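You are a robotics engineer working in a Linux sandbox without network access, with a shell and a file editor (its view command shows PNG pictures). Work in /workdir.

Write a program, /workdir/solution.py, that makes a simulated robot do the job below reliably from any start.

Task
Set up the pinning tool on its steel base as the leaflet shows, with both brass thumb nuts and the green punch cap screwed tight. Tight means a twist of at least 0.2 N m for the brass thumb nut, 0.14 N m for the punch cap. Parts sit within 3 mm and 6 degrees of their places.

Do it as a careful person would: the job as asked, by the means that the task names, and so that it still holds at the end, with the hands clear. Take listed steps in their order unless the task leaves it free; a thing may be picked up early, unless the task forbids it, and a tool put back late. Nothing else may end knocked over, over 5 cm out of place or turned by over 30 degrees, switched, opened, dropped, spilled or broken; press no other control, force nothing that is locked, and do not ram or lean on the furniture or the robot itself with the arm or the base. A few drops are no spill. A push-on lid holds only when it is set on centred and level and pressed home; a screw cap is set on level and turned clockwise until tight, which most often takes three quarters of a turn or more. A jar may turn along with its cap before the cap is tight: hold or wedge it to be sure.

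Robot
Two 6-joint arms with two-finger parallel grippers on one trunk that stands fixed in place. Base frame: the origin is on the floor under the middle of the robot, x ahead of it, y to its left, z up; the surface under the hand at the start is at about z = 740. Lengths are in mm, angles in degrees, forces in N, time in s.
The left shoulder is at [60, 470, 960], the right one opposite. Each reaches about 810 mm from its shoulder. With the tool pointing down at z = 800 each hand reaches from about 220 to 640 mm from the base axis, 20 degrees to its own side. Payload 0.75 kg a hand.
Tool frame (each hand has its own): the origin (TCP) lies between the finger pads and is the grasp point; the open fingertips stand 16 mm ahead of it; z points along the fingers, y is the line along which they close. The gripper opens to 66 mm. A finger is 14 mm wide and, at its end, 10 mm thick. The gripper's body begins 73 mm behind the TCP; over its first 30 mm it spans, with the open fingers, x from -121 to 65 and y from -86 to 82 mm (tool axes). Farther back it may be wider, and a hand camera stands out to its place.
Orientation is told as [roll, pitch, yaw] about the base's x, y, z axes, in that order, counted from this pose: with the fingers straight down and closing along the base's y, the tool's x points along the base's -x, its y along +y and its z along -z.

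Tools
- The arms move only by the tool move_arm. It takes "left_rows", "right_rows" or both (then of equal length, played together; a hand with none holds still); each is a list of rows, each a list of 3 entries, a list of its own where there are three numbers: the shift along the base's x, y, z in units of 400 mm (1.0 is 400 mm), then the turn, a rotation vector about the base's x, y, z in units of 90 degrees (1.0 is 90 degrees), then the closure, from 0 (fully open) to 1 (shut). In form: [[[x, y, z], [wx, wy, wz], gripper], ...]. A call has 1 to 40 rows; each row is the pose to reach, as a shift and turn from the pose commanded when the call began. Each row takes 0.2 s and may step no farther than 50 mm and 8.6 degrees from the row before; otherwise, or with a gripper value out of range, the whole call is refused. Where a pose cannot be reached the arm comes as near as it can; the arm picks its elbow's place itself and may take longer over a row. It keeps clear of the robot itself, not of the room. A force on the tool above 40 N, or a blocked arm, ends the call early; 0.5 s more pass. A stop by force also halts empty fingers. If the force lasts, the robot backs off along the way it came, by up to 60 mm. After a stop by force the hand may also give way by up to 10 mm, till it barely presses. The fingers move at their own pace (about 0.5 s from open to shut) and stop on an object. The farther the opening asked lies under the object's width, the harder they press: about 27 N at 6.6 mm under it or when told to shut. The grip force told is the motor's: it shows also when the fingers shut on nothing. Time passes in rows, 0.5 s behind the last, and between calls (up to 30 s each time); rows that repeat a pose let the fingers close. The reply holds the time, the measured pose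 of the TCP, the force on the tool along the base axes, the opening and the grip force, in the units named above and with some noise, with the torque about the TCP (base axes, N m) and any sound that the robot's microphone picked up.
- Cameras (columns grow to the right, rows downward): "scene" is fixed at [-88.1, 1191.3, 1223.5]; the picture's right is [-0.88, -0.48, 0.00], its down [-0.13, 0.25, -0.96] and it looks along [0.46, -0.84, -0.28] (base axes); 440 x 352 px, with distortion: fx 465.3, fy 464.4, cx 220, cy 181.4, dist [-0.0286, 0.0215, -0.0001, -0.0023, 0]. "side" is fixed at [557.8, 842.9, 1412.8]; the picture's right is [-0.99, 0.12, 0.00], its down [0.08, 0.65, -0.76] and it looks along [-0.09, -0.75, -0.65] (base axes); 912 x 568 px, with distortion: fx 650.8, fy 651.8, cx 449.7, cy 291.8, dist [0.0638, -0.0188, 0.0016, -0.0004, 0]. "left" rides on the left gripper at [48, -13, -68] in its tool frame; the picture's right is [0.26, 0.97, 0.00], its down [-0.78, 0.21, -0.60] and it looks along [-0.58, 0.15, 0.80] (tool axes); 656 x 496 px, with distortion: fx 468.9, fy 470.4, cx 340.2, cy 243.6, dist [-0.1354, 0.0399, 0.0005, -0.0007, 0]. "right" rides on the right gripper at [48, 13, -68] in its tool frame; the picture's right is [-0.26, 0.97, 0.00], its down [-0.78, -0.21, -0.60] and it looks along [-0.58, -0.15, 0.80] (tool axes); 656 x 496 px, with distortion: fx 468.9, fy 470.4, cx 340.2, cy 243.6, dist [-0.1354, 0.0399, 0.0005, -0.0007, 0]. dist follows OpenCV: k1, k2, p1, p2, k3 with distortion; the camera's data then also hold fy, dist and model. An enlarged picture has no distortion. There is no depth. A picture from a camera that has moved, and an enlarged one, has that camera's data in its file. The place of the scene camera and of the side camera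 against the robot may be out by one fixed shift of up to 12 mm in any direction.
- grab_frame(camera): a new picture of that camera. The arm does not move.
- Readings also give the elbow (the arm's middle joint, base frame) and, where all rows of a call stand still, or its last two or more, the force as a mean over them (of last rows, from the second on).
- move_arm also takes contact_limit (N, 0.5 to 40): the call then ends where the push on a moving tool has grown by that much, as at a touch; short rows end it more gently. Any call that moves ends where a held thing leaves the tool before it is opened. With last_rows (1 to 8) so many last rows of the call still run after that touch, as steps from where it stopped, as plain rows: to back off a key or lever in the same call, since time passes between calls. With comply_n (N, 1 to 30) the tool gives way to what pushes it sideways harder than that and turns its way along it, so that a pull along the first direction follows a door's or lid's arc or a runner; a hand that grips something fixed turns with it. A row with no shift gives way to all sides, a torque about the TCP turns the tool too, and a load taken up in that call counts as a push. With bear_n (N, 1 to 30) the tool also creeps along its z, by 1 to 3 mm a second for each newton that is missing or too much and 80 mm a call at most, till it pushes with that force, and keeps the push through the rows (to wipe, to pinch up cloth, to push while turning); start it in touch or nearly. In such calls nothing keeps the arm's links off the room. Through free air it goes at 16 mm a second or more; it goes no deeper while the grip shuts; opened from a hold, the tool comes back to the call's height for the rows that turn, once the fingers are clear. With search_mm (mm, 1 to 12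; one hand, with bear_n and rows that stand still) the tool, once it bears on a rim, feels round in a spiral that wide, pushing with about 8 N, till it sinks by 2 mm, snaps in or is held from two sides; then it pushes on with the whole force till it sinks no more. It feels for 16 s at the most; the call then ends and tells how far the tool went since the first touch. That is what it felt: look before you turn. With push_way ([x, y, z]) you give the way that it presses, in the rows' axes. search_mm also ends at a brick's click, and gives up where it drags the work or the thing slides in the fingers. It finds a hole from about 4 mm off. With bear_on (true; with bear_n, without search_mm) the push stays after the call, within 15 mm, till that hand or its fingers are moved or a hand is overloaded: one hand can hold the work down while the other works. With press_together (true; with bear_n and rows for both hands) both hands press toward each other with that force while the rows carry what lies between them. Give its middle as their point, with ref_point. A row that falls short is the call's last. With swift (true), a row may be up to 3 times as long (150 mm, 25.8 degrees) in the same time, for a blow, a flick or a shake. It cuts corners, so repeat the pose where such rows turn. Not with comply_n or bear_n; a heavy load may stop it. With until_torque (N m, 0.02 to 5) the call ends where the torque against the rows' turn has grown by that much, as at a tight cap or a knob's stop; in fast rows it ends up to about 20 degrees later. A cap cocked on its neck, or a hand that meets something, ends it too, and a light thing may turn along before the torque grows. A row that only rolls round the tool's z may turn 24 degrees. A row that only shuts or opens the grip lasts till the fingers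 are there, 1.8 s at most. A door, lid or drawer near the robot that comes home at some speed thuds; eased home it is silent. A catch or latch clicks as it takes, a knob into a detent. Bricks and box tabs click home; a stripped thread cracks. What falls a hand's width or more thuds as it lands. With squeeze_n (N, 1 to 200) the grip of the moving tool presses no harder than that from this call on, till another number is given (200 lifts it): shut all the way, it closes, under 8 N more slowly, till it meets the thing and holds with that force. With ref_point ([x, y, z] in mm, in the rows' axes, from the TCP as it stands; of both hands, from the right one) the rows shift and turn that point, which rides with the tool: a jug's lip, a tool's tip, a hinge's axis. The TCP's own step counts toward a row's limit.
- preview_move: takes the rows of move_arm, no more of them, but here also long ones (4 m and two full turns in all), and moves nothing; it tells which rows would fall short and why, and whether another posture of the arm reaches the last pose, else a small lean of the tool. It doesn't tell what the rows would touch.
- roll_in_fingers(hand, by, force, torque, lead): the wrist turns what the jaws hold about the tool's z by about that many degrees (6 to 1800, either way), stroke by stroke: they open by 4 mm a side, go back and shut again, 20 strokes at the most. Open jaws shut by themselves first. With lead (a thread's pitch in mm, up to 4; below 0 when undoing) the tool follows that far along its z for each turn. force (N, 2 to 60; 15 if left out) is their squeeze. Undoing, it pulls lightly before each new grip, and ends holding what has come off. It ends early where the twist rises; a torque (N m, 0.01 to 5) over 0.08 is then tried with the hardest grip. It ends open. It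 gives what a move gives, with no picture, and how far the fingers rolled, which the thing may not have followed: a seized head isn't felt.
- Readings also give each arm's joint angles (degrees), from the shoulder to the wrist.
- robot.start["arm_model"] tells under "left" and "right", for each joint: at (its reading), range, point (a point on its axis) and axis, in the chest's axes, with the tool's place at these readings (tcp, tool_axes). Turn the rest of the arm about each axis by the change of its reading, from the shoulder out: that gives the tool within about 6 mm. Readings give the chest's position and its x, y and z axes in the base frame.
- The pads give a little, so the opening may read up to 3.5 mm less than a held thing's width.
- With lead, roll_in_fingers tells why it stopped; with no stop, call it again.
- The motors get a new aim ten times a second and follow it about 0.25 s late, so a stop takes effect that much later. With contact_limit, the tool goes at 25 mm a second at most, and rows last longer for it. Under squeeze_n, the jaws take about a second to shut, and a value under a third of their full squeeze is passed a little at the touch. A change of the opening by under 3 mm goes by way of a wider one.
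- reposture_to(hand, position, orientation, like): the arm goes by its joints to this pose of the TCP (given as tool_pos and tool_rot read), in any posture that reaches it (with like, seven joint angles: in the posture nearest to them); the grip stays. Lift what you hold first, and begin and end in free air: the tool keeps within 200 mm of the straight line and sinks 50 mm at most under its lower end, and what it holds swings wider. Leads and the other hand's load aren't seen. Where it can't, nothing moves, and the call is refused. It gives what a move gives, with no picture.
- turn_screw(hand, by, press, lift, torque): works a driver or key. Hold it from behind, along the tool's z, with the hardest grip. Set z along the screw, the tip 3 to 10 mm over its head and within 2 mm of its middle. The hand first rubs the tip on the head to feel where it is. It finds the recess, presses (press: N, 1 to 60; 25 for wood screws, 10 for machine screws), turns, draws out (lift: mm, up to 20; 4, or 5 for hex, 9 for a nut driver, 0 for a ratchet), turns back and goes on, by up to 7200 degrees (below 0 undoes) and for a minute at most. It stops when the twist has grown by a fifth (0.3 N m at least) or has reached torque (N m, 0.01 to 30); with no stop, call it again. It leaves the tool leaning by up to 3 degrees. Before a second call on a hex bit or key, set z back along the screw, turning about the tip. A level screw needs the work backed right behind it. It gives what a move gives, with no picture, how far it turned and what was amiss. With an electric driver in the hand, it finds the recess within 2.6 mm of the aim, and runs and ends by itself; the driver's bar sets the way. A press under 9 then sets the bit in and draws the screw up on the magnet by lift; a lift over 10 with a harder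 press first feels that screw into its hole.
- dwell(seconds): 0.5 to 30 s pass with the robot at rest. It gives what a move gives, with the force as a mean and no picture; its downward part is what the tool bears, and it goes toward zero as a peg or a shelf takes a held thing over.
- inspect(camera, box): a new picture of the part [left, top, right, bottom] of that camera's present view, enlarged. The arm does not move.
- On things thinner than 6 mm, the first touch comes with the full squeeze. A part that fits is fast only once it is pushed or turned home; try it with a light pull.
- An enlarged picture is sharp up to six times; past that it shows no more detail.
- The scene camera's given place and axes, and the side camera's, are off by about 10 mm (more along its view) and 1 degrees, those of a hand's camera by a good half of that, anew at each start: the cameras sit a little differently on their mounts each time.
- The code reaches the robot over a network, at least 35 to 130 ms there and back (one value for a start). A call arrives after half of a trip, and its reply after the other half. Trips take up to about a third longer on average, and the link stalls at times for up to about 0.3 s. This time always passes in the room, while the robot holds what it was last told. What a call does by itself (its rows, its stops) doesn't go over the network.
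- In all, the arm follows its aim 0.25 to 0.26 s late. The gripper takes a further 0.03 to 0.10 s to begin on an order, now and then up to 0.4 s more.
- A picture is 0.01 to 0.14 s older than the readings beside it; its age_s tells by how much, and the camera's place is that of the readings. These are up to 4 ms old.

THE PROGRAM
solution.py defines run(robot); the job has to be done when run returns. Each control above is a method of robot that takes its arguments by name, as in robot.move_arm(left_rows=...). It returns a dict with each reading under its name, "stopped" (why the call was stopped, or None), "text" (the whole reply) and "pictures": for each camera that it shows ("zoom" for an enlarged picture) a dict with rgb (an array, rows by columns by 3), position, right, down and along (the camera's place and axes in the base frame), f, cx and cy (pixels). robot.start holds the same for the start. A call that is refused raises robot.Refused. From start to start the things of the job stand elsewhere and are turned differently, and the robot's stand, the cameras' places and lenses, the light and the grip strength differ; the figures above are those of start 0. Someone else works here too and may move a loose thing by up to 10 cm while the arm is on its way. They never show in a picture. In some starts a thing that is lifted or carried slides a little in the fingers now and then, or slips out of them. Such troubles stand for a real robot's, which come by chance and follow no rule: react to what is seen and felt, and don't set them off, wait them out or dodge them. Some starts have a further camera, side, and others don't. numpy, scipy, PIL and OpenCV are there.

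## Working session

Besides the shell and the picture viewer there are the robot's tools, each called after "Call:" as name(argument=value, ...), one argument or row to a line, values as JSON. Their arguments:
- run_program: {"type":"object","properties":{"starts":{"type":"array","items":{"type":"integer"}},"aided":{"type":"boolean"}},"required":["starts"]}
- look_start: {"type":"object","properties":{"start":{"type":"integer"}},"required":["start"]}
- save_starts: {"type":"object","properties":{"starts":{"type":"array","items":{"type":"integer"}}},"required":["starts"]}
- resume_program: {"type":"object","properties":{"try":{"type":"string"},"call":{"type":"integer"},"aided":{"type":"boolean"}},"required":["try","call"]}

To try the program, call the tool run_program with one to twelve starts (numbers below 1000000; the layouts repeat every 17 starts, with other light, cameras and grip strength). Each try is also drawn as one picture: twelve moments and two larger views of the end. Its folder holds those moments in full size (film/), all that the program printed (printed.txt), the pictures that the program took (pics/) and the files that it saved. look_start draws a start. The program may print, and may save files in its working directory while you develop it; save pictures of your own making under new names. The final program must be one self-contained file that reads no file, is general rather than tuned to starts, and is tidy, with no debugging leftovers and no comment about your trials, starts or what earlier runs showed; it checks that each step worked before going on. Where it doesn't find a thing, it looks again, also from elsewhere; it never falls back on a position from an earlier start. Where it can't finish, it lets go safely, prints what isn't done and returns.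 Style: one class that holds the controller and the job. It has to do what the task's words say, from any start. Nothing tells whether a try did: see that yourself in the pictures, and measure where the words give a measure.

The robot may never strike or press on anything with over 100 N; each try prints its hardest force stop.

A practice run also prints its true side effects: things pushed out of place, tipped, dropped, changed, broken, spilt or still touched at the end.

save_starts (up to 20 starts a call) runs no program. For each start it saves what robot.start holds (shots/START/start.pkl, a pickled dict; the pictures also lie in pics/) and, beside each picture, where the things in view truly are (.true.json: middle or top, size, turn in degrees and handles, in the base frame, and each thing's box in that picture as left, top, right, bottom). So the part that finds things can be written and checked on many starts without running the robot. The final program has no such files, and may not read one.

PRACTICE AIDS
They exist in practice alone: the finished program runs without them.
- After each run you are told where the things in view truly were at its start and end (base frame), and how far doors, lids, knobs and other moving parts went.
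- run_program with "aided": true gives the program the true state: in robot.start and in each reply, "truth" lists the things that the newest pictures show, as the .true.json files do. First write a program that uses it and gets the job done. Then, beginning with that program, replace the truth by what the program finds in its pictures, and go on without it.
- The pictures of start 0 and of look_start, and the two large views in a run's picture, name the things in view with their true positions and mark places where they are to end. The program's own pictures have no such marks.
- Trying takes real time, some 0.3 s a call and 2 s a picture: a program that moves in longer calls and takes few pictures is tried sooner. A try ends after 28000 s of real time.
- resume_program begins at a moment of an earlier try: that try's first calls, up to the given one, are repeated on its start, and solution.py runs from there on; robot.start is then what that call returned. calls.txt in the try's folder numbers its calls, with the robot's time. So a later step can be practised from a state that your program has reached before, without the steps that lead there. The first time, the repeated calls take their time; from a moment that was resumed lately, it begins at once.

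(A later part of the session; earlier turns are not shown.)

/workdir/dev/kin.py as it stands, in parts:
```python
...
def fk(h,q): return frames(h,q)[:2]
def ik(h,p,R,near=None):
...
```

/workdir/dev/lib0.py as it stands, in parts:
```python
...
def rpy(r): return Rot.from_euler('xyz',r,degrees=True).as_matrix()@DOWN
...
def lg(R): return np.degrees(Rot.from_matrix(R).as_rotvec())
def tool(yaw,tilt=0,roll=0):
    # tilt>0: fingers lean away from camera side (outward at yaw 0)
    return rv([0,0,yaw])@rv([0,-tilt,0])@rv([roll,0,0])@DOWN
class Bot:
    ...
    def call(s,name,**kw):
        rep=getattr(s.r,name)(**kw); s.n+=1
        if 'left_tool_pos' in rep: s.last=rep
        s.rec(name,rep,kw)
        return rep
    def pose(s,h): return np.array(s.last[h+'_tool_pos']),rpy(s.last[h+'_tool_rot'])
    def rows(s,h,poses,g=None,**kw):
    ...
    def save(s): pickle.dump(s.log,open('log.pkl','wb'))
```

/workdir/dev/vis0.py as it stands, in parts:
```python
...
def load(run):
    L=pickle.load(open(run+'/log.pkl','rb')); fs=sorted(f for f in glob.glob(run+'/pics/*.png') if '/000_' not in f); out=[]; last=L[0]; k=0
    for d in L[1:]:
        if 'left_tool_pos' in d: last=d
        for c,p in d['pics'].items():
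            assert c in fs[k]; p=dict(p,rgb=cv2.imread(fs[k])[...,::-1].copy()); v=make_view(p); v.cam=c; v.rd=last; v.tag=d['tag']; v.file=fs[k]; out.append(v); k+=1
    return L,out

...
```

Call:
run_program(
  starts=[9],
  aided=true,
)

```text
start 9: the program ran to its end; ended at 107 s after 69 calls; force stops 1, the hardest at 44 N; side effects: none; picture: runs/007_start9/film.png
truly, at the start (base frame, mm): tool base middle [450.0, 126.0, 768.0], turned -86.0 degrees; nest block middle [398.0, -57.0, 746.0], turned 90.0 degrees; anvil bush middle [347.0, 191.0, 752.0], turned 128.0 degrees; strap clamp middle [384.0, -242.0, 744.0], turned 8.0 degrees; guide pillar middle [576.0, 368.0, 788.0], turned -90.0 degrees; die spring middle [461.0, 295.0, 760.0], turned -178.0 degrees; strap clamp middle [362.0, 40.0, 744.0], turned -88.0 degrees; guide pillar middle [576.0, 252.0, 788.0], turned -90.0 degrees; die spring middle [417.0, 279.0, 760.0], turned 107.0 degrees; top bar middle [550.0, -72.0, 752.0], turned -179.0 degrees; punch middle [533.0, 428.0, 746.0], turned -92.0 degrees; brass thumb nut middle [561.0, 127.0, 747.0], turned -102.0 degrees; brass thumb nut middle [422.0, 339.0, 747.0], turned -85.0 degrees; punch cap middle [325.0, -28.0, 757.0], turned 126.0 degrees; yellow plug middle [355.0, -309.0, 746.0], turned 0.0 degrees; blue plug middle [390.0, -321.0, 746.0], turned 0.0 degrees
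truly, at the end (base frame, mm): tool base middle [450.0, 126.0, 768.0], turned -86.0 degrees; nest block middle [398.0, -57.0, 746.0], turned 90.0 degrees; anvil bush middle [347.0, 191.0, 752.0], turned 128.0 degrees; strap clamp middle [384.0, -242.0, 744.0], turned 8.0 degrees; guide pillar middle [576.0, 368.0, 788.0], turned -90.0 degrees; die spring middle [461.0, 295.0, 760.0], turned -178.0 degrees; strap clamp middle [362.0, 40.0, 744.0], turned -88.0 degrees; guide pillar middle [576.0, 252.0, 788.0], turned -90.0 degrees; die spring middle [417.0, 279.0, 760.0], turned 107.0 degrees; top bar middle [550.0, -72.0, 752.0], turned -179.0 degrees; punch middle [533.0, 428.0, 746.0], turned -92.0 degrees; brass thumb nut middle [561.0, 127.0, 747.0], turned -102.0 degrees; brass thumb nut middle [422.0, 339.0, 747.0], turned -85.0 degrees; punch cap middle [325.0, -28.0, 757.0], turned 126.0 degrees; jack board middle [285.0, 735.0, 748.0], turned -98.0 degrees; yellow plug middle [355.0, -309.0, 746.0], turned 0.0 degrees
STOP stopped in row 2 (left hand): the force on the tool passed its limit at 44 N (the readings are from after the stop); the commanded pose is now the measured one
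```

```bash
cd /workdir; cat runs/007_start9/out.txt
```

```text
cyc 2 [ 0.22  0.74 -0.19  0.6  -0.13 -0.11] 3.1 [-0.8, -0.3, 0.2] [-0.01, -0.02, 0.05]
cyc 2 [-0.48 -0.12 -1.54  0.47  0.36 -0.9 ] 4.4 [1.0, -0.1, -1.2] [0.03, 0.04, -0.05]
cyc 2 [ 0.18  0.87 -0.48  0.47  0.41  0.13] 5.6 [0.1, -0.8, 1.4] [-0.01, -0.02, 0.01]
cyc 2 [-0.5  -0.71 -0.94  0.22  0.06 -0.59] 6.8 [1.3, -0.2, -2.0] [0.02, 0.04, -0.07]
cyc 2 [ 0.02  0.83 -0.1   0.36  0.36  0.11] 8.1 [0.3, -0.1, 0.5] [-0.06, 0.0, 0.02]
cyc 2 [-0.54 -0.68 -1.    0.23  0.09 -0.94] 9.3 [-0.5, 0.1, -0.8] [0.01, 0.0, -0.04]
cyc 2 [ 0.01  0.6   0.17  0.73 -0.1  -0.36] 10.5 [0.0, -0.5, 0.7] [-0.05, 0.01, 0.04]
cyc 2 [-0.56 -0.55 -0.95  0.58 -0.08 -0.91] 11.8 [0.1, 1.1, -1.4] [0.04, 0.03, 0.0]
cyc 2 [-0.01  1.   -0.5   0.51  0.43 -0.28] 13.0 [0.3, -0.7, 0.4] [-0.03, -0.05, 0.0]
cyc 2 [-0.38 -0.18 -1.52  0.26  0.02 -0.59] 14.2 [-0.7, 0.8, -1.2] [0.03, 0.04, 0.0]
cyc 5 [ 0.08  1.43 -0.87  0.53  0.37 -0.1 ] 16.1 [0.9, -0.1, 2.0] [0.02, 0.02, 0.01]
cyc 5 [-0.36 -0.26 -1.14  0.39 -0.02 -0.73] 17.9 [0.5, -0.6, -1.1] [0.02, -0.06, -0.03]
cyc 5 [-0.09  1.16 -0.53  0.87  0.3  -0.41] 19.8 [0.3, -0.3, 0.9] [0.0, 0.04, 0.03]
cyc 5 [-0.62 -0.25 -1.45  0.41  0.27 -1.01] 21.6 [0.6, 0.6, -0.4] [0.05, 0.02, -0.04]
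cyc 5 [ 0.1   1.21 -0.55  0.31  0.21 -0.19] 23.4 [0.5, -0.7, 0.6] [-0.02, -0.02, -0.03]
cyc 5 [-0.4  -0.55 -0.89  0.26 -0.25 -0.7 ] 25.3 [0.6, -0.2, -1.7] [0.03, -0.02, -0.05]
cyc 5 [ 0.15  1.   -0.37  0.66  0.24 -0.2 ] 27.1 [-0.3, -0.2, 0.8] [-0.02, -0.03, 0.04]
cyc 5 [-0.2  -0.12 -1.65  0.18  0.29 -0.48] 28.9 [-0.1, 0.6, -1.3] [0.06, 0.01, -0.04]
cyc 5 [ 0.3   1.14 -0.66  0.64  0.47 -0.03] 30.8 [0.1, -0.2, 1.1] [0.05, -0.03, 0.02]
cyc 5 [-0.39 -0.1  -1.51  0.44  0.33 -0.39] 32.6 [-0.1, -0.2, -1.4] [0.01, 0.03, -0.04]
cyc 10 [ 0.19  0.9  -0.69  0.49  0.49 -0.08] 35.4 [0.1, 0.2, 0.6] [-0.02, -0.05, 0.01]
cyc 10 [-0.38 -0.35 -1.29  0.25  0.28 -0.69] 38.3 [0.5, 0.2, -1.4] [0.02, 0.0, -0.01]
cyc 10 [ 0.16  1.01 -0.55  0.77  0.43 -0.13] 41.1 [0.2, -0.4, 0.8] [-0.01, -0.02, 0.04]
cyc 10 [-0.32 -0.2  -1.17  0.59  0.02 -0.57] 44.0 [0.3, -1.0, -0.5] [0.03, 0.01, 0.0]
cyc 10 [ 0.06  1.32 -0.87  0.69  0.32 -0.39] 46.8 [-0.5, -0.5, -0.1] [0.0, -0.01, -0.01]
cyc 10 [-0.14 -0.13 -1.56  0.16  0.53 -0.42] 49.6 [-0.9, 0.7, -1.6] [0.02, 0.01, 0.0]
cyc 10 [ 0.01  0.78 -0.11  0.49  0.03 -0.06] 52.5 [-0.1, 0.0, 1.1] [0.0, -0.02, -0.01]
cyc 10 [-0.43 -0.39 -1.08  0.29  0.02 -0.75] 55.3 [0.1, 0.1, -1.6] [0.05, 0.02, -0.02]
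cyc 10 [ 0.14  1.16 -0.66  0.45  0.29 -0.11] 58.2 [0.7, -0.5, 1.6] [0.02, 0.04, 0.07]
cyc 10 [-0.27 -0.51 -0.91  0.34  0.1  -0.52] 61.0 [0.6, -0.2, -1.3] [0.01, 0.0, -0.05]
same [ 0.3   0.6  -0.25  0.51  0.13  0.17]
same [ 0.34  0.6  -0.29  0.41  0.14  0.26]
same [ 0.31  0.55 -0.22  0.44  0.04  0.22]
same [ 0.3   0.56 -0.27  0.44  0.06  0.21]
same [ 0.29  0.57 -0.31  0.44  0.09  0.2 ]
same [ 0.28  0.56 -0.33  0.45  0.13  0.18]
dwell [ 0.24  0.53 -0.3   0.48  0.04  0.13]
dwell [ 0.21  0.52 -0.35  0.48  0.09  0.1 ]
dwell [ 0.21  0.52 -0.4   0.48  0.14  0.1 ]
dwell [ 0.22  0.44 -0.3   0.42 -0.01  0.14]
dwell [ 0.21  0.45 -0.35  0.42  0.04  0.13]
dwell [ 0.23  0.47 -0.36  0.42  0.02  0.15]
press 790 [398.1, 447.6, 797.1] [ 0.09  1.57 -0.67  0.91 -0.37 -0.62] [0.6, -1.3, 1.3] [0.03, 0.03, 0.01] None
press 786 [398.6, 448.0, 792.3] [ 0.02  1.39 -0.59  0.92 -0.26 -0.81] [0.6, 0.0, 0.7] [0.01, 0.04, -0.01] None
press 782 [398.4, 447.9, 788.6] [ 0.03  1.42 -0.57  0.95 -0.42 -0.82] [-0.2, -1.2, 0.6] [0.05, 0.03, 0.04] None
press 778 [398.0, 447.8, 784.3] [ 0.05  1.38 -0.6   0.97 -0.45 -0.73] [-0.1, -0.8, 0.7] [-0.02, 0.04, 0.02] None
press 774 [398.8, 448.0, 779.4] [ 0.01  1.23 -0.61  0.97 -0.09 -0.78] [0.5, 0.2, 1.2] [0.0, 0.02, -0.02] None
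press 770 [398.8, 447.9, 776.6] [ 0.03  1.43 -0.61  0.98 -0.28 -0.77] [0.0, 0.2, 1.3] [0.01, 0.05, -0.06] None
press 766 [398.2, 448.1, 771.7] [-0.    1.27 -0.62  1.02 -0.32 -0.84] [0.7, -1.3, 1.1] [0.0, 0.03, -0.02] None
press 762 [398.6, 448.2, 768.3] [-0.08  1.41 -0.7   1.2  -0.17 -1.08] [0.5, -0.2, 0.3] [-0.02, 0.0, 0.04] None
press 758 [398.9, 449.0, 764.3] [-0.22  1.38 -0.66  1.23 -0.19 -1.34] [0.8, -0.1, 0.4] [-0.01, 0.07, -0.01] None
press 754 [398.2, 449.0, 760.2] [-0.16  1.37 -0.68  1.08 -0.36 -1.16] [0.4, -0.7, 0.9] [0.02, 0.05, -0.01] None
press 750 [398.1, 449.2, 756.1] [-0.19  1.36 -0.72  1.1  -0.32 -1.12] [-0.2, -0.8, 0.6] [0.02, 0.05, 0.01] None
press 746 [398.2, 449.4, 755.6] [-0.28  2.   -0.81  1.29 -0.75 -1.37] [-4.3, -0.1, 14.2] [-0.05, 0.21, 0.0] None
press 742 [398.4, 449.4, 755.4] [-0.28  2.63 -0.81  1.29 -1.39 -1.38] [-7.6, 1.5, 24.7] [-0.06, 0.34, 0.0] None
press 738 [398.5, 449.5, 755.3] [-0.3   3.34 -0.92  1.28 -1.89 -1.39] [-11.5, 0.6, 34.2] [-0.07, 0.51, -0.01] None
press 734 [398.4, 451.2, 756.0] [-0.64  4.18 -1.04  1.47 -2.61 -1.69] [0.1, -0.4, 0.6] [0.01, 0.05, 0.0] stopped in row 2 (left hand): the force on the tool passed its limit at 44 N (the readings are from after the stop); the commanded pose is now the measured one
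press 730 [398.9, 451.1, 755.7] [-0.63  4.82 -1.08  1.47 -3.11 -1.68] [-3.5, 2.0, 12.8] [-0.02, 0.19, 0.03] None
press 734 [398.8, 451.1, 755.8] [-0.63  4.14 -1.03  1.46 -2.48 -1.57] [-1.6, 0.5, 6.3] [-0.04, 0.02, -0.01] None
press 740 [396.3, 451.1, 756.3] [-0.63  3.15 -0.87  1.51 -2.45 -1.7 ] [1.0, -0.2, -0.9] [0.0, -0.06, -0.01] None
press 746 [396.1, 451.1, 763.0] [-0.63  3.27 -0.85  1.46 -2.59 -1.65] [0.3, 0.4, -2.3] [0.05, -0.05, -0.01] None
press 752 [395.7, 451.1, 768.0] [-0.63  3.05 -0.71  1.44 -2.7  -1.61] [0.5, -0.2, -1.6] [0.0, -0.04, 0.01] None
press 758 [395.6, 451.0, 774.7] [-0.67  3.19 -0.75  1.57 -2.71 -1.74] [1.1, -0.3, -1.5] [-0.04, -0.03, 0.0] None
press 764 [395.1, 450.9, 779.7] [-0.65  3.06 -0.81  1.53 -2.52 -1.78] [0.1, 0.3, -1.2] [-0.02, -0.03, -0.02] None
press 770 [394.7, 450.8, 786.3] [-0.63  3.14 -0.74  1.5  -2.76 -1.71] [0.5, -0.4, -0.5] [0.03, -0.07, -0.01] None
```

```bash
cd /workdir; python3 - <<'E'
import sys; sys.path.insert(0,'dev')
from lib0 import *
np.set_printoptions(precision=2,suppress=True,linewidth=200)
L=pickle.load(open('runs/007_start9/log.pkl','rb'))
for s in(0,1):
  for d in L[2+s:32:2]:
    p,R=d['cmd']['left']; print(np.array(d['left_tool_pos'])-p,lg(rpy(d['left_tool_rot'])@R.T),d['left_joint angles'],d['right_tool_pos'])
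  print()
print(L[5]['text'])
E
```

```text
[-1.67 -3.03  4.38] [-0.64 -0.23 -0.04] [18.8, 17.7, 0.0, 100.5, -0.4, 65.4, 18.5] [345.2, -68.3, 1001.3]
[-1.17 -2.53  3.88] [-0.64 -0.63  0.16] [18.8, 17.6, 0.0, 100.6, -0.5, 65.0, 18.7] [345.2, -68.3, 1001.2]
[ 1.23 -1.73  5.28] [-0.64 -0.93  0.26] [18.6, 17.6, 0.0, 100.3, -0.6, 64.9, 18.7] [345.3, -68.3, 1001.2]
[ 0.63 -2.73  4.98] [-0.84 -0.43 -0.03] [18.6, 17.9, 0.0, 100.0, -0.2, 65.3, 18.2] [345.3, -68.4, 1001.1]
[-0.67 -1.43  4.68] [-0.74 -0.73 -0.03] [18.5, 17.5, 0.0, 100.7, -0.4, 64.9, 18.2] [345.3, -68.4, 1001.1]
[-2.67 -1.43  6.08] [-0.74 -0.73  0.07] [18.7, 17.1, 0.0, 101.0, -0.4, 65.0, 18.5] [345.4, -68.4, 1001.1]
[-1.27 -1.83  5.68] [-1.04 -0.63  0.08] [18.5, 17.3, 0.0, 100.7, -0.1, 65.0, 18.1] [345.4, -68.5, 1001.1]
[-1.47 -1.23  5.98] [-0.54 -0.73 -0.15] [18.6, 17.3, 0.0, 100.7, -0.6, 65.1, 18.3] [345.4, -68.5, 1001.1]
[-1.07 -2.93  5.28] [-0.84 -0.63 -0.03] [18.7, 17.5, 0.0, 100.6, -0.3, 65.0, 18.4] [345.5, -68.5, 1001.1]
[-2.07 -3.63  4.98] [-0.84 -0.73 -0.03] [18.8, 17.3, 0.0, 100.8, -0.3, 64.8, 18.5] [345.5, -68.6, 1001.1]
[-2.07 -2.33  3.18] [-0.64 -0.53 -0.04] [18.8, 17.6, 0.0, 100.9, -0.4, 64.8, 18.5] [345.5, -68.6, 1001.1]
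[-1.57 -3.23  4.58] [-0.94 -0.63  0.08] [18.7, 17.5, 0.0, 100.7, -0.1, 64.9, 18.4] [345.5, -68.6, 1001.1]
[-3.07 -1.73  5.28] [-0.84 -0.53 -0.13] [18.7, 17.2, 0.0, 101.0, -0.3, 65.0, 18.2] [345.6, -68.6, 1001.1]
[-0.07 -1.73  4.98] [-0.64 -0.53  0.16] [18.6, 17.7, 0.0, 100.3, -0.5, 65.3, 18.6] [345.6, -68.6, 1001.1]
[-2.07 -1.83  5.18] [-0.64 -0.63 -0.04] [18.7, 17.3, 0.0, 100.8, -0.4, 65.0, 18.4] [345.6, -68.6, 1001.1]

[-6.13  4.61 -8.49] [ 0.1   1.33 -0.22] [20.5, 15.4, 0.0, 99.0, 1.4, 63.0, 20.0] [345.2, -68.3, 1001.2]
[-4.13  4.81 -9.89] [ 0.4   1.53 -0.  ] [20.4, 16.0, 0.0, 98.4, 1.2, 63.3, 20.2] [345.3, -68.3, 1001.2]
[-4.23  5.11 -9.99] [ 0.4   1.53 -0.3 ] [20.4, 16.0, 0.0, 98.4, 1.2, 63.4, 19.9] [345.3, -68.4, 1001.2]
[-4.73  4.31 -8.79] [ 0.1   1.63 -0.12] [20.4, 15.8, 0.0, 98.4, 1.6, 63.5, 19.9] [345.3, -68.4, 1001.1]
[-7.23  4.91 -8.89] [ 0.4   1.63 -0.1 ] [20.5, 15.4, 0.0, 99.0, 1.3, 63.3, 20.2] [345.3, -68.4, 1001.1]
[-5.63  3.71 -7.59] [ 0.2   1.43 -0.21] [20.5, 15.6, 0.0, 98.6, 1.3, 63.5, 20.1] [345.4, -68.5, 1001.1]
[-5.63  5.71 -8.99] [ 0.2   1.43 -0.21] [20.3, 15.5, 0.0, 98.9, 1.3, 63.1, 19.9] [345.4, -68.5, 1001.1]
[-5.03  4.21 -8.49] [ 0.4   1.63 -0.2 ] [20.5, 15.8, 0.0, 98.4, 1.2, 63.6, 20.2] [345.4, -68.5, 1001.1]
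[-7.43  3.81 -9.09] [ 0.4   1.43 -0.2 ] [20.7, 15.4, 0.0, 99.1, 1.1, 63.2, 20.4] [345.5, -68.5, 1001.1]
[-6.33  4.01 -8.19] [0.1  1.33 0.18] [20.5, 15.4, 0.0, 99.0, 1.5, 63.1, 20.4] [345.5, -68.6, 1001.1]
[-5.33  4.21 -8.99] [ 0.3   1.33 -0.21] [20.5, 15.7, 0.0, 98.7, 1.3, 63.2, 20.1] [345.5, -68.6, 1001.1]
[-5.93  2.81 -7.29] [ 0.    1.43 -0.02] [20.6, 15.5, 0.0, 98.7, 1.5, 63.4, 20.3] [345.6, -68.6, 1001.1]
[-6.33  3.01 -8.69] [ 0.3   1.13 -0.21] [20.7, 15.5, 0.0, 99.0, 1.2, 62.9, 20.3] [345.6, -68.6, 1001.1]
[-5.03  4.31 -8.29] [ 0.3   1.43 -0.21] [20.5, 15.7, 0.0, 98.5, 1.3, 63.4, 20.0] [345.6, -68.6, 1001.1]
[-4.43  2.71 -8.29] [ 0.2   1.33 -0.11] [20.6, 15.8, 0.0, 98.4, 1.3, 63.3, 20.3] [345.6, -68.6, 1001.1]

t: 6.8
left_tool_pos: [453.4, 319.7, 908.6]
left_tool_rot: [-1.8, -1.8, 0.4]
left_ft_force: [1.3, -0.2, -2.0]
left_wrist_torque: [0.02, 0.04, -0.07]
left_width: 66.1
left_gripper_force: 0.0
left_joint angles: [20.4, 16.0, 0.0, 98.4, 1.2, 63.3, 20.2]
left_elbow: [192.4, 422.7, 1232.5]
right_tool_pos: [345.3, -68.3, 1001.2]
right_tool_rot: [-1.0, 0.8, 0.4]
right_ft_force: [0.4, -0.5, -0.8]
right_wrist_torque: [-0.06, 0.0, 0.0]
right_width: 66.0
right_gripper_force: 0.1
right_joint angles: [54.6, 28.9, 0.0, 59.7, 0.1, 92.7, 54.1]
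right_elbow: [172.8, -306.3, 1192.4]
left joints allow a turn about the tool's z of: [190.0, -150.0]
chest position: [-0.0, -0.1, 959.8]
chest axes: [[1.0, 0.0, 0.0], [0.0, 1.0, 0.0], [0.0, 0.0, 1.0]]
```

```bash
cd /workdir; cat > solution.py <<'E'
import sys,time; sys.path.insert(0,'/workdir/dev')
from lib0 import *
import kin
np.set_printoptions(precision=2,suppress=True,linewidth=200)
DB=np.array([.25,.65,.42,.1,.06,.22])
def run(robot):
    b=Bot(robot); h='left'; out=open('out.txt','w'); P=lambda *a:print(*a,file=out,flush=True)
    rd=lambda:kin.ik(h,*b.pose(h))
    S=NS=type('S',(),{})(); S.c=rd(); S.b=np.zeros(6); S.s=np.zeros(6)
    def play(qs,g=None,**kw):
        L=[]
        for q in qs:
            c=S.c; (p0,R0),(p1,R1)=kin.fk(h,c),kin.fk(h,q); n=int(1+max(np.linalg.norm(p1-p0)/40,np.linalg.norm(lg(R1@R0.T))/7)); L+=[c+(q-c)*k/n for k in range(1,n+1)]; S.c=q.copy()
        return b.rows(h,[kin.fk(h,q) for q in L],g=g,**kw)
    def to(q,gain=.7,eps=.06):
        d=q-rd(); S.s=np.where(np.abs(d)>eps,np.sign(d),S.s); play([q+S.b+S.s*DB]); S.b+=gain*(q-rd())
        p,R=kin.fk(h,q); a,A=b.pose(h); return np.r_[a-p,lg(A@R.T)]
    rng=np.random.default_rng(0)
    q=kin.ik(h,np.array([450,330,900.]),tool(0)); to(q)
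    d=np.array([1,1,-1,1,1,1.])*.1
    for step in(0,1,1,1,1,1,1,1,1,1,1,1,1,1,1,1,1,1,1,1,1):
        q=q+d*(step or 15); play([q]); P('mono',S.c-rd())
    for p,yaw,tilt in (([400,330,900],0,0),([520,200,880],-30,5),([700,420,900],0,35)):
        p=np.array(p,float)
        for rep in range(2):
            P('pose',p); to(kin.ik(h,p+[0,0,30],tool(yaw,tilt)),1)
            for k in range(6): P(' settle',to(kin.ik(h,p,tool(yaw,tilt)),1 if k==0 else .7))
            for k in range(1,4): P(' down',to(kin.ik(h,p-[0,0,4*k],tool(yaw,tilt))))
    b.save()
E
```

```text
(no output)
```

Call:
run_program(
  starts=[9],
  aided=true,
)

```text
start 9: the program ran to its end; ended at 74 s after 82 calls; force stops 0; side effects: none; picture: runs/008_start9/film.png
truly, at the start (base frame, mm): tool base middle [450.0, 126.0, 768.0], turned -86.0 degrees; nest block middle [398.0, -57.0, 746.0], turned 90.0 degrees; anvil bush middle [347.0, 191.0, 752.0], turned 128.0 degrees; strap clamp middle [384.0, -242.0, 744.0], turned 8.0 degrees; guide pillar middle [576.0, 368.0, 788.0], turned -90.0 degrees; die spring middle [461.0, 295.0, 760.0], turned -178.0 degrees; strap clamp middle [362.0, 40.0, 744.0], turned -88.0 degrees; guide pillar middle [576.0, 252.0, 788.0], turned -90.0 degrees; die spring middle [417.0, 279.0, 760.0], turned 107.0 degrees; top bar middle [550.0, -72.0, 752.0], turned -179.0 degrees; punch middle [533.0, 428.0, 746.0], turned -92.0 degrees; brass thumb nut middle [561.0, 127.0, 747.0], turned -102.0 degrees; brass thumb nut middle [422.0, 339.0, 747.0], turned -85.0 degrees; punch cap middle [325.0, -28.0, 757.0], turned 126.0 degrees; yellow plug middle [355.0, -309.0, 746.0], turned 0.0 degrees; blue plug middle [390.0, -321.0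, 746.0], turned 0.0 degrees
truly, at the end (base frame, mm): tool base middle [450.0, 126.0, 768.0], turned -86.0 degrees; nest block middle [398.0, -57.0, 746.0], turned 90.0 degrees; anvil bush middle [347.0, 191.0, 752.0], turned 128.0 degrees; strap clamp middle [384.0, -242.0, 744.0], turned 8.0 degrees; guide pillar middle [576.0, 368.0, 788.0], turned -90.0 degrees; die spring middle [461.0, 295.0, 760.0], turned -178.0 degrees; strap clamp middle [362.0, 40.0, 744.0], turned -88.0 degrees; guide pillar middle [576.0, 252.0, 788.0], turned -90.0 degrees; die spring middle [417.0, 279.0, 760.0], turned 107.0 degrees; top bar middle [550.0, -72.0, 752.0], turned -179.0 degrees; punch middle [533.0, 428.0, 746.0], turned -92.0 degrees; brass thumb nut middle [561.0, 127.0, 747.0], turned -102.0 degrees; brass thumb nut middle [422.0, 339.0, 747.0], turned -85.0 degrees; punch cap middle [325.0, -28.0, 757.0], turned 126.0 degrees; leaflet middle [745.0, 100.0, 873.0], turned -90.0 degrees; yellow plug middle [355.0, -309.0, 746.0], turned 0.0 degrees
```

```bash
cd /workdir; cat runs/008_start9/out.txt
```

```text
mono [ 0.07  0.8  -0.97  0.79  0.09 -0.04]
mono [ 0.12  0.89 -1.    0.68  0.07 -0.  ]
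mono [ 0.1   0.93 -1.03  0.77  0.16 -0.13]
mono [-0.05  0.98 -1.14  0.83  0.42 -0.26]
mono [ 0.02  0.97 -1.18  0.4   0.43 -0.26]
mono [ 0.13  0.91 -1.26  0.46  0.45 -0.14]
mono [ 0.11  0.93 -1.29  0.62  0.37 -0.19]
mono [ 0.08  1.02 -1.35  0.71  0.44 -0.22]
mono [-0.03  0.95 -1.27  0.8   0.23 -0.34]
mono [-0.05  1.05 -1.35  0.89  0.31 -0.35]
mono [ 0.04  1.02 -1.32  0.49  0.17 -0.27]
mono [ 0.16  1.09 -1.36  0.52  0.11 -0.12]
mono [ 0.2   1.17 -1.42  0.62  0.2  -0.08]
mono [ 0.02  1.29 -1.57  0.82  0.36 -0.1 ]
mono [ 0.06  1.2  -1.46  0.85  0.23 -0.54]
mono [ 0.03  1.14 -1.35  0.94  0.28 -0.57]
mono [ 0.06  1.12 -1.3   0.53  0.13 -0.55]
mono [ 0.13  1.13 -1.32  0.66  0.15 -0.5 ]
mono [ 0.15  1.19 -1.4   0.73  0.36 -0.36]
mono [ 0.02  1.27 -1.55  0.82  0.54 -0.38]
mono [ 0.11  1.1  -1.47  0.45  0.41 -0.31]
pose [400. 330. 900.]
 settle [-1.2 -0.5  0.1 -0.3 -0.   0.1]
 settle [-1.1 -0.2 -1.7 -0.1  0.2  0.1]
 settle [0.4 0.2 0.1 0.2 0.  0. ]
 settle [ 0.7 -0.6  1.4 -0.1 -0.3 -0.1]
 settle [-0.9  0.1 -0.6  0.   0.1 -0.1]
 settle [-0.2 -0.1 -1.6  0.2  0.3 -0.1]
 down [ 0.4 -0.1  0.4  0.1 -0.2  0. ]
 down [ 0.3 -0.5 -0.6 -0.  -0.   0. ]
 down [ 0.3  0.6  0.5 -0.2  0.3 -0.1]
pose [400. 330. 900.]
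 settle [-0.3 -1.   0.4  0.1 -0.2  0.2]
 settle [-1.3 -0.9 -1.4  0.   0.  -0.3]
 settle [ 0.1  0.2  0.   0.   0.3 -0.1]
 settle [ 1.1  0.6  1.7 -0.  -0.2 -0.1]
 settle [ 0.3 -0.3 -0.4 -0.3 -0.1  0.1]
 settle [-0.5 -0.6 -0.7 -0.   0.3  0.2]
 down [ 0.4 -0.7  1.3 -0.1 -0.3  0.1]
 down [-0.2  0.5  0.1  0.1  0.2 -0.4]
 down [-0.5  0.8 -0.2  0.1  0.1  0.2]
pose [520. 200. 880.]
 settle [-0.1  -1.    1.4  -0.12  0.19 -0.12]
 settle [-0.8  -0.4  -2.1  -0.04  0.14 -0.21]
 settle [-0.7   0.8  -1.9   0.32  0.16  0.22]
 settle [-1.4  -0.9  -0.8  -0.21  0.24 -0.13]
 settle [-0.3 -0.3  0.6 -0.  -0.  -0.2]
 settle [ 0.6  -0.7   1.4  -0.1  -0.17 -0.2 ]
 down [ 0.2   0.4   0.9  -0.03 -0.45  0.02]
 down [ 0.2   0.1   0.3   0.09 -0.05  0.11]
 down [-0.9  -0.3   0.2  -0.22  0.01  0.18]
pose [520. 200. 880.]
 settle [ 0.1  -0.2   2.1  -0.1  -0.17 -0.3 ]
 settle [-0.2   0.4  -2.7   0.19  0.12  0.31]
 settle [ 1.5  -1.2   2.6  -0.09  0.05  0.29]
 settle [ 0.1  -0.3  -2.    0.05  0.09 -0.1 ]
 settle [ 0.   -0.   -2.3   0.05  0.09 -0.1 ]
 settle [ 0.3   0.4  -1.    0.14  0.04  0.11]
 down [-1.3   0.5  -1.7  -0.04  0.14  0.19]
 down [-0.4   0.1   2.5  -0.19 -0.12 -0.21]
 down [ 0.8   0.3   1.    0.09 -0.05 -0.09]
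pose [700. 420. 900.]
 settle [-1.2  -3.9   1.2   0.16 -0.2  -0.48]
 settle [ 0.   -0.7  -1.4  -0.33 -0.    0.17]
 settle [ 0.8  0.8  0.  -0.  -0.1  0. ]
 settle [-0.1   1.4  -0.4   0.08  0.2   0.26]
 settle [ 0.1  0.  -2.3 -0.  -0.2 -0.3]
 settle [ 0.3   0.4  -0.4   0.16 -0.   -0.19]
 down [ 1.4   0.    4.2  -0.08 -0.3  -0.16]
 down [-0.3   0.4   1.3  -0.08 -0.1   0.04]
 down [-1.2  0.6 -3.8 -0.   0.6  0.1]
pose [700. 420. 900.]
 settle [-0.4  -0.2   5.    0.08 -0.4  -0.34]
 settle [-1.    0.8  -1.6   0.08  0.2   0.26]
 settle [-0.9  -0.1  -0.9  -0.16  0.3   0.19]
 settle [ 0.1   0.2  -0.8   0.25  0.1  -0.13]
 settle [ 0.4   0.   -0.5   0.08 -0.   -0.14]
 settle [ 0.3  -0.1  -0.4   0.08 -0.   -0.14]
 down [-2.4 -0.5 -3.5  0.   0.  -0.2]
 down [-0.5  -0.3   3.6  -0.16 -0.2   0.28]
 down [ 0.4  0.   3.   0.  -0.3  0.1]
```

```bash
cd /workdir
mkdir -p src; cat > src/a_head.py <<'E'
"""Sets up the pinning tool on its base, guided by the two hand cameras.

Known shapes are fitted to the edges in the pictures. One Kalman filter holds the pose of
every thing together with the errors of the joints and of the camera mounts. Each part is
picked up, measured in the fingers, brought over its place, felt in and checked.
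Lengths are in mm; angles are in radians unless a name or a comment says degrees.
"""
from types import SimpleNamespace as Record

import cv2
import numpy as np

DEG = np.pi / 180
HANDS = ("left", "right")
X, Y, Z = np.eye(3)

# ---------------------------------------------------------------- rigid motions


def rot(vector):
    return cv2.Rodrigues(np.array(vector, float))[0]


def unrot(matrix):
    return cv2.Rodrigues(np.ascontiguousarray(matrix))[0].ravel()


def pose(position=(0, 0, 0), turn=(0, 0, 0)):
    T = np.eye(4)
    T[:3, :3], T[:3, 3] = rot(turn), position
    return T


def spin(axis, degrees):
    return pose(turn=axis * degrees * DEG)


def twist(six):
    return pose(six[:3], six[3:])


def untwist(T):
    return np.r_[T[:3, 3], unrot(T[:3, :3])]


def inv(T):
    return np.linalg.inv(T)


def apply(T, points):
    return points @ np.swapaxes(T[..., :3, :3], -1, -2) + T[..., None, :3, 3]


def adjoint(T):
    R = T[:3, :3]
    return np.block([[R, np.cross(T[:3, 3], R.T).T], [np.zeros((3, 3)), R]])


def spread(shift, rise, tilt, turn):
    """Covariance of a pose: sideways, along z, tilt and turn about z (degrees)."""
    return np.diag(np.square([shift, shift, rise, tilt * DEG, tilt * DEG, turn * DEG]))


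def norm(vectors):
    return np.linalg.norm(vectors, axis=-1)


# ---------------------------------------------------------------- the arms

SHOULDER = {"left": np.array([60.0, 470.0, 960.0]), "right": np.array([60.0, -470.0, 960.0])}
UPPER_ARM, FOREARM, WRIST = np.array([59.55, 0, 300]), 300.0, 199.74
JOINT_AXES = (Z, Y, Y, Z, Y, Z)
JOINT_LOW = np.radians([-110, -60, 29, -100, 12, -165])
JOINT_HIGH = np.radians([110, 66, 165, 100, 121, 165])
SLACK = np.radians([0.25, 0.65, 0.42, 0.1, 0.06, 0.22])
OPEN = 66.0
FINGERTIP = 16.0
DOWN = np.diag([-1.0, 1, -1, 1])


def chain(hand, q):
    """The tool's pose, and a point on and the direction of each joint's axis."""
    T, points, axes = pose(SHOULDER[hand]), [], []
    for angle, axis, link in zip(q, JOINT_AXES, (0 * Z, 0 * Z, UPPER_ARM, FOREARM * Z, 0 * Z, 0 * Z)):
        T = T @ pose(link, axis * angle)
        points.append(T[:3, 3])
        axes.append(T[:3, :3] @ axis)
    return T @ pose(WRIST * Z), np.array(points), np.array(axes)


def forward(hand, q):
    return chain(hand, q)[0]


def inverse(hand, T):
    """Joint angles for one tool pose or a stack of them; out of reach gives a straight arm."""
    R = T[..., :3, :3]
    wrist = T[..., :3, 3] - WRIST * R[..., 2] - SHOULDER[hand]
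    upper, kink = norm(UPPER_ARM), np.arctan2(UPPER_ARM[0], UPPER_ARM[2])
    waist = np.arctan2(wrist[..., 1], wrist[..., 0])
    bend = np.arccos(np.clip((norm(wrist) ** 2 - upper**2 - FOREARM**2) / (2 * upper * FOREARM), -1, 1))
    lean = np.arctan2(norm(wrist[..., :2]), wrist[..., 2])
    lean = lean - np.arctan2(FOREARM * np.sin(bend), upper + FOREARM * np.cos(bend))
    cw, sw, cp, sp = np.cos(waist), np.sin(waist), np.cos(lean + bend), np.sin(lean + bend)
    axes = np.array([[cw * cp, sw * cp, -sp], [-sw, cw, 0 * cw], [cw * sp, sw * sp, cp]])
    M = np.moveaxis(axes, (0, 1), (-2, -1)) @ R
    return np.stack([waist, lean - kink, bend + kink, np.arctan2(M[..., 1, 2], M[..., 0, 2]),
                     np.arccos(np.clip(M[..., 2, 2], -1, 1)), np.arctan2(M[..., 2, 1], -M[..., 2, 0])], -1)


def within_limits(q):
    return ((q > JOINT_LOW) & (q < JOINT_HIGH)).all(-1)


def pointing_down(position, yaw, lean=0):
    """Tool pose with the camera on the side opposite to the direction yaw (degrees)."""
    return pose(position) @ spin(Z, yaw) @ spin(Y, -lean) @ DOWN


E
cat > src/b_shapes.py <<'E'
# ---------------------------------------------------------------- shapes


def shape(boxes=(), turned=(), holes=(), lines=(), step=1.5):
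    """Edges and solids of a thing.

    boxes: (x, y, length, width, bottom, top); turned: (x, y, [(radius, z), ...]) from the
    bottom up; holes: (x, y, radius, z, 1 on top or -1 below); lines: polylines facing up.
    An edge point is (place, its stretch of the edge, the normals of its two faces).
    """
    edges, flanks, solids = [], [], []

    def line(a, b, first, second):
        count = max(2, round(norm(b - a) / step))
        edges.extend([*(a + (b - a) * (i + 0.5) / count), *((b - a) / count), *first, *second] for i in range(count))

    def circle(x, y, radius, z, first, second):
        count = max(16, round(2 * np.pi * radius / step))
        for angle in np.arange(count) * 2 * np.pi / count:
            out = np.array([np.cos(angle), np.sin(angle), 0])
            edges.append([*([x, y, z] + radius * out), *(np.cross(Z, out) * 2 * np.pi * radius / count),
                          *(first[0] * out + first[1] * Z), *(second[0] * out + second[1] * Z)])

    for x, y, length, width, bottom, top in boxes:
        middle, half = np.array([x, y, (bottom + top) / 2]), np.array([length, width, top - bottom]) / 2
        solids.append([0, *middle, *half])
        for along, u, v in ((X, Y, Z), (Y, Z, X), (Z, X, Y)):
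            for a, b in ((u, v), (u, -v), (-u, v), (-u, -v)):
                line(middle + half * (a + b - along), middle + half * (a + b + along), a, b)
    for x, y, profile in turned:
        points = np.array([(0, profile[0][1]), *profile, (0, profile[-1][1])], float)
        runs = np.diff(points, axis=0)
        normals = np.c_[runs[:, 1], -runs[:, 0]] / norm(runs)[:, None]
        for i in range(1, len(runs)):
            circle(x, y, *points[i], normals[i - 1], normals[i])
            if runs[i, 1] > 0:
                radius, count = min(points[i:i + 2, 0]), max(1, round(runs[i, 1] / step))
                solids.append([1, x, y, points[i:i + 2, 1].mean(), radius, radius, runs[i, 1] / 2])
                flanks.extend([x, y, *(points[i] + runs[i] * (k + 0.5) / count), *(runs[i] / count)]
                              for k in range(count))
    for x, y, radius, z, up in holes:
        circle(x, y, radius, z, (0, up), (0, up))
    for polyline in lines:
        for a, b in zip(polyline, polyline[1:]):
            line(np.array(a, float), np.array(b, float), Z, Z)
    edges, solids = np.array(edges), np.array(solids)
    low, high = edges[:, :3].min(0), edges[:, :3].max(0)
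    return Record(edges=edges, flanks=np.reshape(flanks, (-1, 6)), solids=solids, round=not boxes,
                  middle=(low + high) / 2, size=high - low, radius=norm(edges[:, :3] - (low + high) / 2).max())


def both_sides(x, *rest):
    return [(-x, *rest), (x, *rest)]


def through(holes, thickness):
    return [(*hole, z, up) for hole in holes for z, up in ((0, -1), (thickness, 1))]


SHAPES = {
    "base": shape([(0, 0, 176, 92, 0, 20), *both_sides(75, -22, 14, 24, 20, 32)],
                  both_sides(56, -22, [(3.9, 20), (3.9, 54.3), (2.9, 56)])
                  + both_sides(22, -18, [(4, 20), (4, 27.7), (2.2, 29.7)]),
                  both_sides(68, 22, 7.2, 20, 1), step=3),
    "rack": shape([(0, 0, 176, 40, 0, 4), (0, 0, 146, 26, 4, 24)], holes=[(0, 0, 5.3, 24, 1)], step=3),
    "leaflet": shape([(0, 160, 420, 320, -3, 0)], step=8),
    "nest": shape([(0, 0, 84, 58, 0, 12)], holes=through([*both_sides(22, -15, 5.2), (0, 17, 9.2)], 12), step=2),
    "bush": shape(turned=[(0, 0, [(7, 0), (8, 1), (8, 23), (7, 24)])], holes=through([(0, 0, 3)], 24)),
    "clamp": shape([(0, 0, 44, 20, 0, 9)], holes=through([(0, 0, 5.4)], 9)),
    "nut": shape(turned=[(0, 0, [(8, 0), (8, 4), (13.8, 4), (13.8, 14), (13, 15)])],
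                 holes=through([(0, 0, 4.45)], 15)),
    "pillar": shape(turned=[(0, 0, [(4.5, 0), (6, 1.5), (6, 83.5), (4.5, 85)])]),
    "spring": shape(turned=[(0, 0, [(10.9, 0), (10.9, 40)])], holes=through([(0, 0, 6.75)], 40)),
    "bar": shape([(0, 0, 164, 44, 0, 14)], [(0, -8, [(10, 14), (10, 24)])],
                 through(both_sides(68, 0, 7), 14) + [(0, -8, 5.3, 24, 1)],
                 [[(23, 0.7, 14), (42.7, 0.7, 14), (34, -17.4, 14), (23, 0.7, 14)]], step=2.5),
    "punch": shape(turned=[(0, 0, [(2, 0), (2, 4.9), (3.9, 7.8), (3.9, 34), (7.4, 34), (7.4, 44)])]),
    "cap": shape(turned=[(0, 0, [(15.8, 0), (15.8, 22), (14, 24), (7.4, 24), (7.4, 34), (6.2, 35)])]),
}


def finger_corners(width, side):
    """The four corners at a finger's tip and the four 38 mm behind them, in the tool's frame."""
    sections = ((16.1, 8.3, -1.85, -0.07, 1.52), (-22, 15.2, -16.3, 4.08, 19.53))
    return np.array([[(x, side * (width / 2 + y), z)
                      for x, y in ((front, inner), (front, outer), (back, outer), (back, inner))]
                     for z, front, back, inner, outer in sections])


def finger_outline(width, hand):
    """The fingers' outline as their own camera sees it, in the form of a shape."""
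    rows = []
    for side in (-1, 1):
        tip, root = finger_corners(width, side)
        lines = [(tip[1], root[1], 20), (tip[0], tip[1], 2)]
        if width > 45 or (side > 0) == (hand == "left"):
            lines += [(tip[3], root[3], 20), (tip[0], tip[3], 6)]
        rows += [[*(a + (b - a) * (i + 0.5) / count), *((b - a) / count), *X, *X]
                 for a, b, count in lines for i in range(count)]
    return Record(edges=np.array(rows), flanks=np.zeros((0, 6)), solids=np.zeros((0, 7)), middle=0 * Z)


def behind_fingers(width, eye, points, margin=0.8):
    """Which of the points (tool frame) the fingers hide from the eye."""
    covered = np.zeros(len(points), bool)
    for side in (-1, 1):
        wedge = finger_corners(width, side)
        root = np.array([[(x, side * (width / 2 + y), z) for x, y in ((r, 3), (r, 60), (-r, 60), (-r, 3))]
                         for z, r in ((-23, 17), (-50, 33))])
        for tip, base in (wedge, root):
            normals = np.vstack([np.cross(base - tip, np.roll(base, 1, 0) - base), Z])
            anchors = np.vstack([tip, tip[0]])
            normals *= np.sign(((anchors - base.mean(0)) * normals).sum(1))[:, None] / norm(normals)[:, None]
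            gap, rate = ((anchors - eye) * normals).sum(1) + margin, (points - eye) @ normals.T + 1e-9
            enter = np.where(rate < 0, gap / rate, 0).max(1)
            covered |= enter < np.minimum(np.where(rate > 0, gap / rate, 1).min(1), 1)
    return covered


def hidden(solids, eye, points, margin=-0.25):
    """Which of the points the boxes and upright cylinders hide from the eye."""
    ray = (points - eye)[:, None] + 1e-9
    start, half, is_round = eye - solids[:, 1:4], solids[:, 4:] + margin, solids[:, 0] > 0
    a, b = (-half - start) / ray, (half - start) / ray
    near, far = np.minimum(a, b), np.maximum(a, b)
    square, cross = (ray[..., :2] ** 2).sum(-1), (ray[..., :2] * start[:, :2]).sum(-1)
    root = np.sqrt(np.maximum(cross**2 - square * ((start[:, :2] ** 2).sum(1) - half[:, 0] ** 2), 0))
    enter = np.maximum(near[..., 2], np.where(is_round, (-cross - root) / square, near[..., :2].max(-1)))
    leave = np.minimum(far[..., 2], np.where(is_round, (root - cross) / square, far[..., :2].min(-1)))
    return ((enter < leave) & (leave > 0) & (enter < 1)).any(1)


def distance(solids, points):
    """Signed distance from each point to the nearest of the solids."""
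    offset = np.abs(points[..., None, :] - solids[:, 1:4])
    radial = np.stack([norm(offset[..., :2]), 0 * offset[..., 2], offset[..., 2]], -1)
    beyond = np.where(solids[:, :1] > 0, radial, offset) - solids[:, 4:]
    return (norm(np.maximum(beyond, 0)) + np.minimum(beyond.max(-1), 0)).min(-1)


def outline(form, eye):
    """Points of the edges and of the silhouette seen from the eye, and their stretches."""
    edges = form.edges
    sight = (eye - edges[:, :3]) / norm(eye - edges[:, :3])[:, None]
    edges = edges[((sight * edges[:, 6:9]).sum(1) > 0.03) | ((sight * edges[:, 9:]).sum(1) > 0.03), :6]
    x, y, radius, z, widen, rise = form.flanks.T
    cosine = (radius + widen / rise * (eye[2] - z)) / (np.hypot(eye[0] - x, eye[1] - y) + 1e-9)
    for side in (-1, 1):
        angle = np.arctan2(eye[1] - y, eye[0] - x) + side * np.arccos(np.clip(cosine, -1, 1))
        c, s = np.cos(angle), np.sin(angle)
        flank = np.c_[x + radius * c, y + radius * s, z, widen * c, widen * s, rise]
        edges = np.vstack([edges, flank[np.abs(cosine) < 0.95]])
    edges = edges[~hidden(form.solids, eye, edges[:, :3])]
    return edges[:, :3], edges[:, 3:]


E
cat > src/c_pictures.py <<'E'
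# ---------------------------------------------------------------- pictures


def camera_pose(picture):
    left, _, right = np.linalg.svd(np.array([picture["right"], picture["down"], picture["along"]], float).T)
    T = pose(picture["position"])
    T[:3, :3] = left @ right
    return T


def edge_field(rgb):
    """The colour structure tensor, scaled by the local brightness."""
    image = cv2.GaussianBlur(rgb.astype(np.float32), (0, 0), 0.8)
    gx, gy = cv2.Scharr(image, -1, 1, 0) / 32, cv2.Scharr(image, -1, 0, 1) / 32
    total = np.ones((1, 3), np.float32)
    scale = (cv2.GaussianBlur(cv2.transform(image, total / 3), (0, 0), 8) + 40) ** -2
    return cv2.merge([cv2.transform(product, total) * scale for product in (gx * gx, gx * gy, gy * gy)])


def project(view, points):
    plane = points[..., :2] / np.maximum(points[..., 2:], 1.0)
    a, b = plane[..., 0], plane[..., 1]
    k1, k2, p1, p2 = view.dist[:4]
    r2 = np.minimum(a * a + b * b, 2.0)
    gain = 1 + k1 * r2 + k2 * r2 * r2
    bent = [a * gain + 2 * p1 * a * b + p2 * (r2 + 2 * a * a), b * gain + p1 * (r2 + 2 * b * b) + 2 * p2 * a * b]
    return np.stack(bent, -1) * view.focal + view.centre


def rays(view, pixels):
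    points = np.c_[(pixels - view.centre) / view.focal, np.ones(len(pixels))]
    for _ in range(6):
        points[:, :2] += (pixels - project(view, points)) / view.focal
    return points


def in_picture(view, pixels, border=3):
    return ((pixels > border) & (pixels < np.array(view.rgb.shape[1::-1]) - 1 - border)).all(-1)


def edge_strength(view, pixels, normals):
    """Contrast across the given normals at pixels of the form (edge point, sample, 2)."""
    field = cv2.remap(view.field, pixels.astype(np.float32), None, cv2.INTER_CUBIC)
    a, b = normals[..., :1], normals[..., 1:]
    across = field[..., 0] * a * a + 2 * field[..., 1] * a * b + field[..., 2] * b * b
    return np.sqrt(np.maximum(3 * across - 2 * (field[..., 0] + field[..., 2]), 0))


def nearby_edges(view, pixels, normals, reach):
    """Offsets and qualities of the four strongest edges along each normal."""
    steps = np.arange(-reach - 1, reach + 1.01, 0.5)
    strength = edge_strength(view, pixels[:, None] + steps[:, None] * normals[:, None], normals)
    before, middle, after = strength[:, :-2], strength[:, 1:-1], strength[:, 2:]
    peaks = np.where((middle > before) & (middle >= after), middle, 0)
    best = np.argsort(-peaks, 1)[:, :4]
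    before, peaks, after = (np.take_along_axis(array, best, 1) for array in (before, peaks, after))
    fine = 0.25 * (before - after) / np.minimum(before - 2 * peaks + after, -1e-9) * (peaks > 0)
    return steps[1:-1][best] + fine, np.clip((peaks - 0.012) / 0.05, 0, 1)


def trace(view, form, C, covered):
    """The outline of a shape at the camera-frame pose C, as far as the picture can show it."""
    points, stretches = outline(form, inv(C)[:3, 3])
    seen = apply(C, points)
    pixels = project(view, seen)
    tangents = project(view, apply(C, points + stretches)) - pixels
    lengths = norm(tangents) + 1e-9
    keep = in_picture(view, pixels) & (seen[:, 2] > 20)
    keep[keep] = ~covered(seen[keep])
    normals = np.c_[tangents[:, 1], -tangents[:, 0]] / lengths[:, None]
    return Record(points=points[keep], pixels=pixels[keep], normals=normals[keep], lengths=lengths[keep],
                  share=keep.sum() / max(len(keep), 1))


def pixel_rates(view, C, line):
    """How far each outline point moves along its normal for a twist of the shape."""
    seen = apply(C, line.points)
    rates = np.stack([((project(view, seen + 0.05 * axis) - line.pixels) * line.normals).sum(1) / 0.05
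                      for axis in C[:3, :3].T], 1)
    return np.c_[rates, np.cross(line.points, rates)]


def slide(view, line, window):
    """The shift in the picture that lays most of an outline on edges, and how much does."""
    steps = np.arange(-window, window + 1, 2.0 if window < 50 else 3.0)
    shifts = np.stack(np.meshgrid(steps, steps), -1).reshape(-1, 2)
    every = slice(None, None, len(line.pixels) // 100 + 1)
    strength = edge_strength(view, line.pixels[every, None] + shifts, line.normals[every])
    support = np.average(np.minimum(strength / 0.07, 1), 0, line.lengths[every]) - 0.05 * norm(shifts) / window
    return shifts[support.argmax()], support.max()


def fit(view, form, expected, covariance, covered):
    """Fits a shape to the edges near its expected camera-frame pose; None if it is out of sight."""
    C, line = expected, trace(view, form, expected, covered)
    if len(line.points) < 12:
        return None
    rates = pixel_rates(view, C, line)
    reach = np.clip(2.5 * np.sqrt(np.percentile(((rates @ covariance) * rates).sum(1), 80)), 3, 70)
    if reach > 8:
        wanted = line.normals @ slide(view, line, round(reach))[0]
        C = C @ twist(np.linalg.solve(covariance @ rates.T @ rates + np.eye(6), covariance @ rates.T @ wanted))
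        reach = np.clip(np.ptp(line.pixels, axis=0).max() / 12, 4, min(reach, 16))
    for reach in np.geomspace(reach, 2, 2 + int(reach > 4) + int(reach > 8)):
        line = trace(view, form, C, covered)
        if len(line.points) < 12:
            return None
        offsets, quality = nearby_edges(view, line.pixels, line.normals, reach)
        rates, moved, step = pixel_rates(view, C, line), untwist(inv(expected) @ C), np.zeros(6)
        for scale in np.geomspace(reach * 0.6, max(reach * 0.25, 0.6), 6):
            miss = offsets - (rates @ step)[:, None]
            belief = quality * np.exp(-0.5 * (miss / scale) ** 2)
            belief /= belief.sum(1, keepdims=True) + 0.25
            # Errors of neighbouring edge points are alike: 10 pixels of edge count as one reading.
            weighted = rates.T * np.minimum(line.lengths / 10, 1) / scale**2
            information = (weighted * belief.sum(1)) @ rates
            pull = weighted @ (belief * offsets).sum(1) + information @ moved
            step = np.linalg.solve(covariance @ information + np.eye(6), covariance @ pull) - moved
        C = C @ twist(step)
    support = (quality * np.exp(-0.5 * (miss / 0.9) ** 2)).max(1)
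    return Record(pose=C, score=np.average(support, weights=line.lengths), share=line.share, line=line,
                  length=line.lengths.sum(), information=information, pull=pull)


E
cat > dev/build.py <<'E'
import glob
open('/workdir/main.py','w').write(''.join(open(f).read() for f in sorted(glob.glob('/workdir/src/*.py'))))
E
python3 dev/build.py
cat > solution.py <<'E'
import sys,time; sys.path.insert(0,'/workdir/dev')
from lib0 import *
import kin
SURVEY=[(330,500,990,0,-8),(500,500,980,0,0),(500,320,980,0,0),(470,150,980,-10,0),(280,110,990,-10,-12),(280,300,990,0,-12),(430,330,960,-85,0),(520,280,950,-150,0)]
def run(robot):
    b=Bot(robot)
    def go(h,p,R,g=None):
        a,c=kin.ik(h,*b.cmd[h]),kin.ik(h,np.array(p,float),R); n=int(max(np.abs(c-a)/[4,4,4,5,5,6]))+2
        while True:
            L=[kin.fk(h,a+(c-a)*k/n) for k in range(n+1)]
            if all(np.linalg.norm(u[0]-v[0])<48 and np.linalg.norm(lg(u[1]@v[1].T))<8.4 for u,v in zip(L,L[1:])): break
            n+=1
        b.rows(h,L[1:],g=g)
    go('right',[300,-520,1020],tool(0))
    for h,s in(('left',1),('right',-1)):
        for k,(x,y,z,yaw,tilt) in enumerate(SURVEY):
            go(h,[x,s*y,z],tool(s*yaw,tilt),g=0); b.call('grab_frame',camera=h)
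            if k==2: b.rows(h,[b.cmd[h]]*2,g=.6); b.call('grab_frame',camera=h)
        if s>0: go(h,[300,s*520,1020],tool(0))
    b.save()
E
```

```text
(no output)
```

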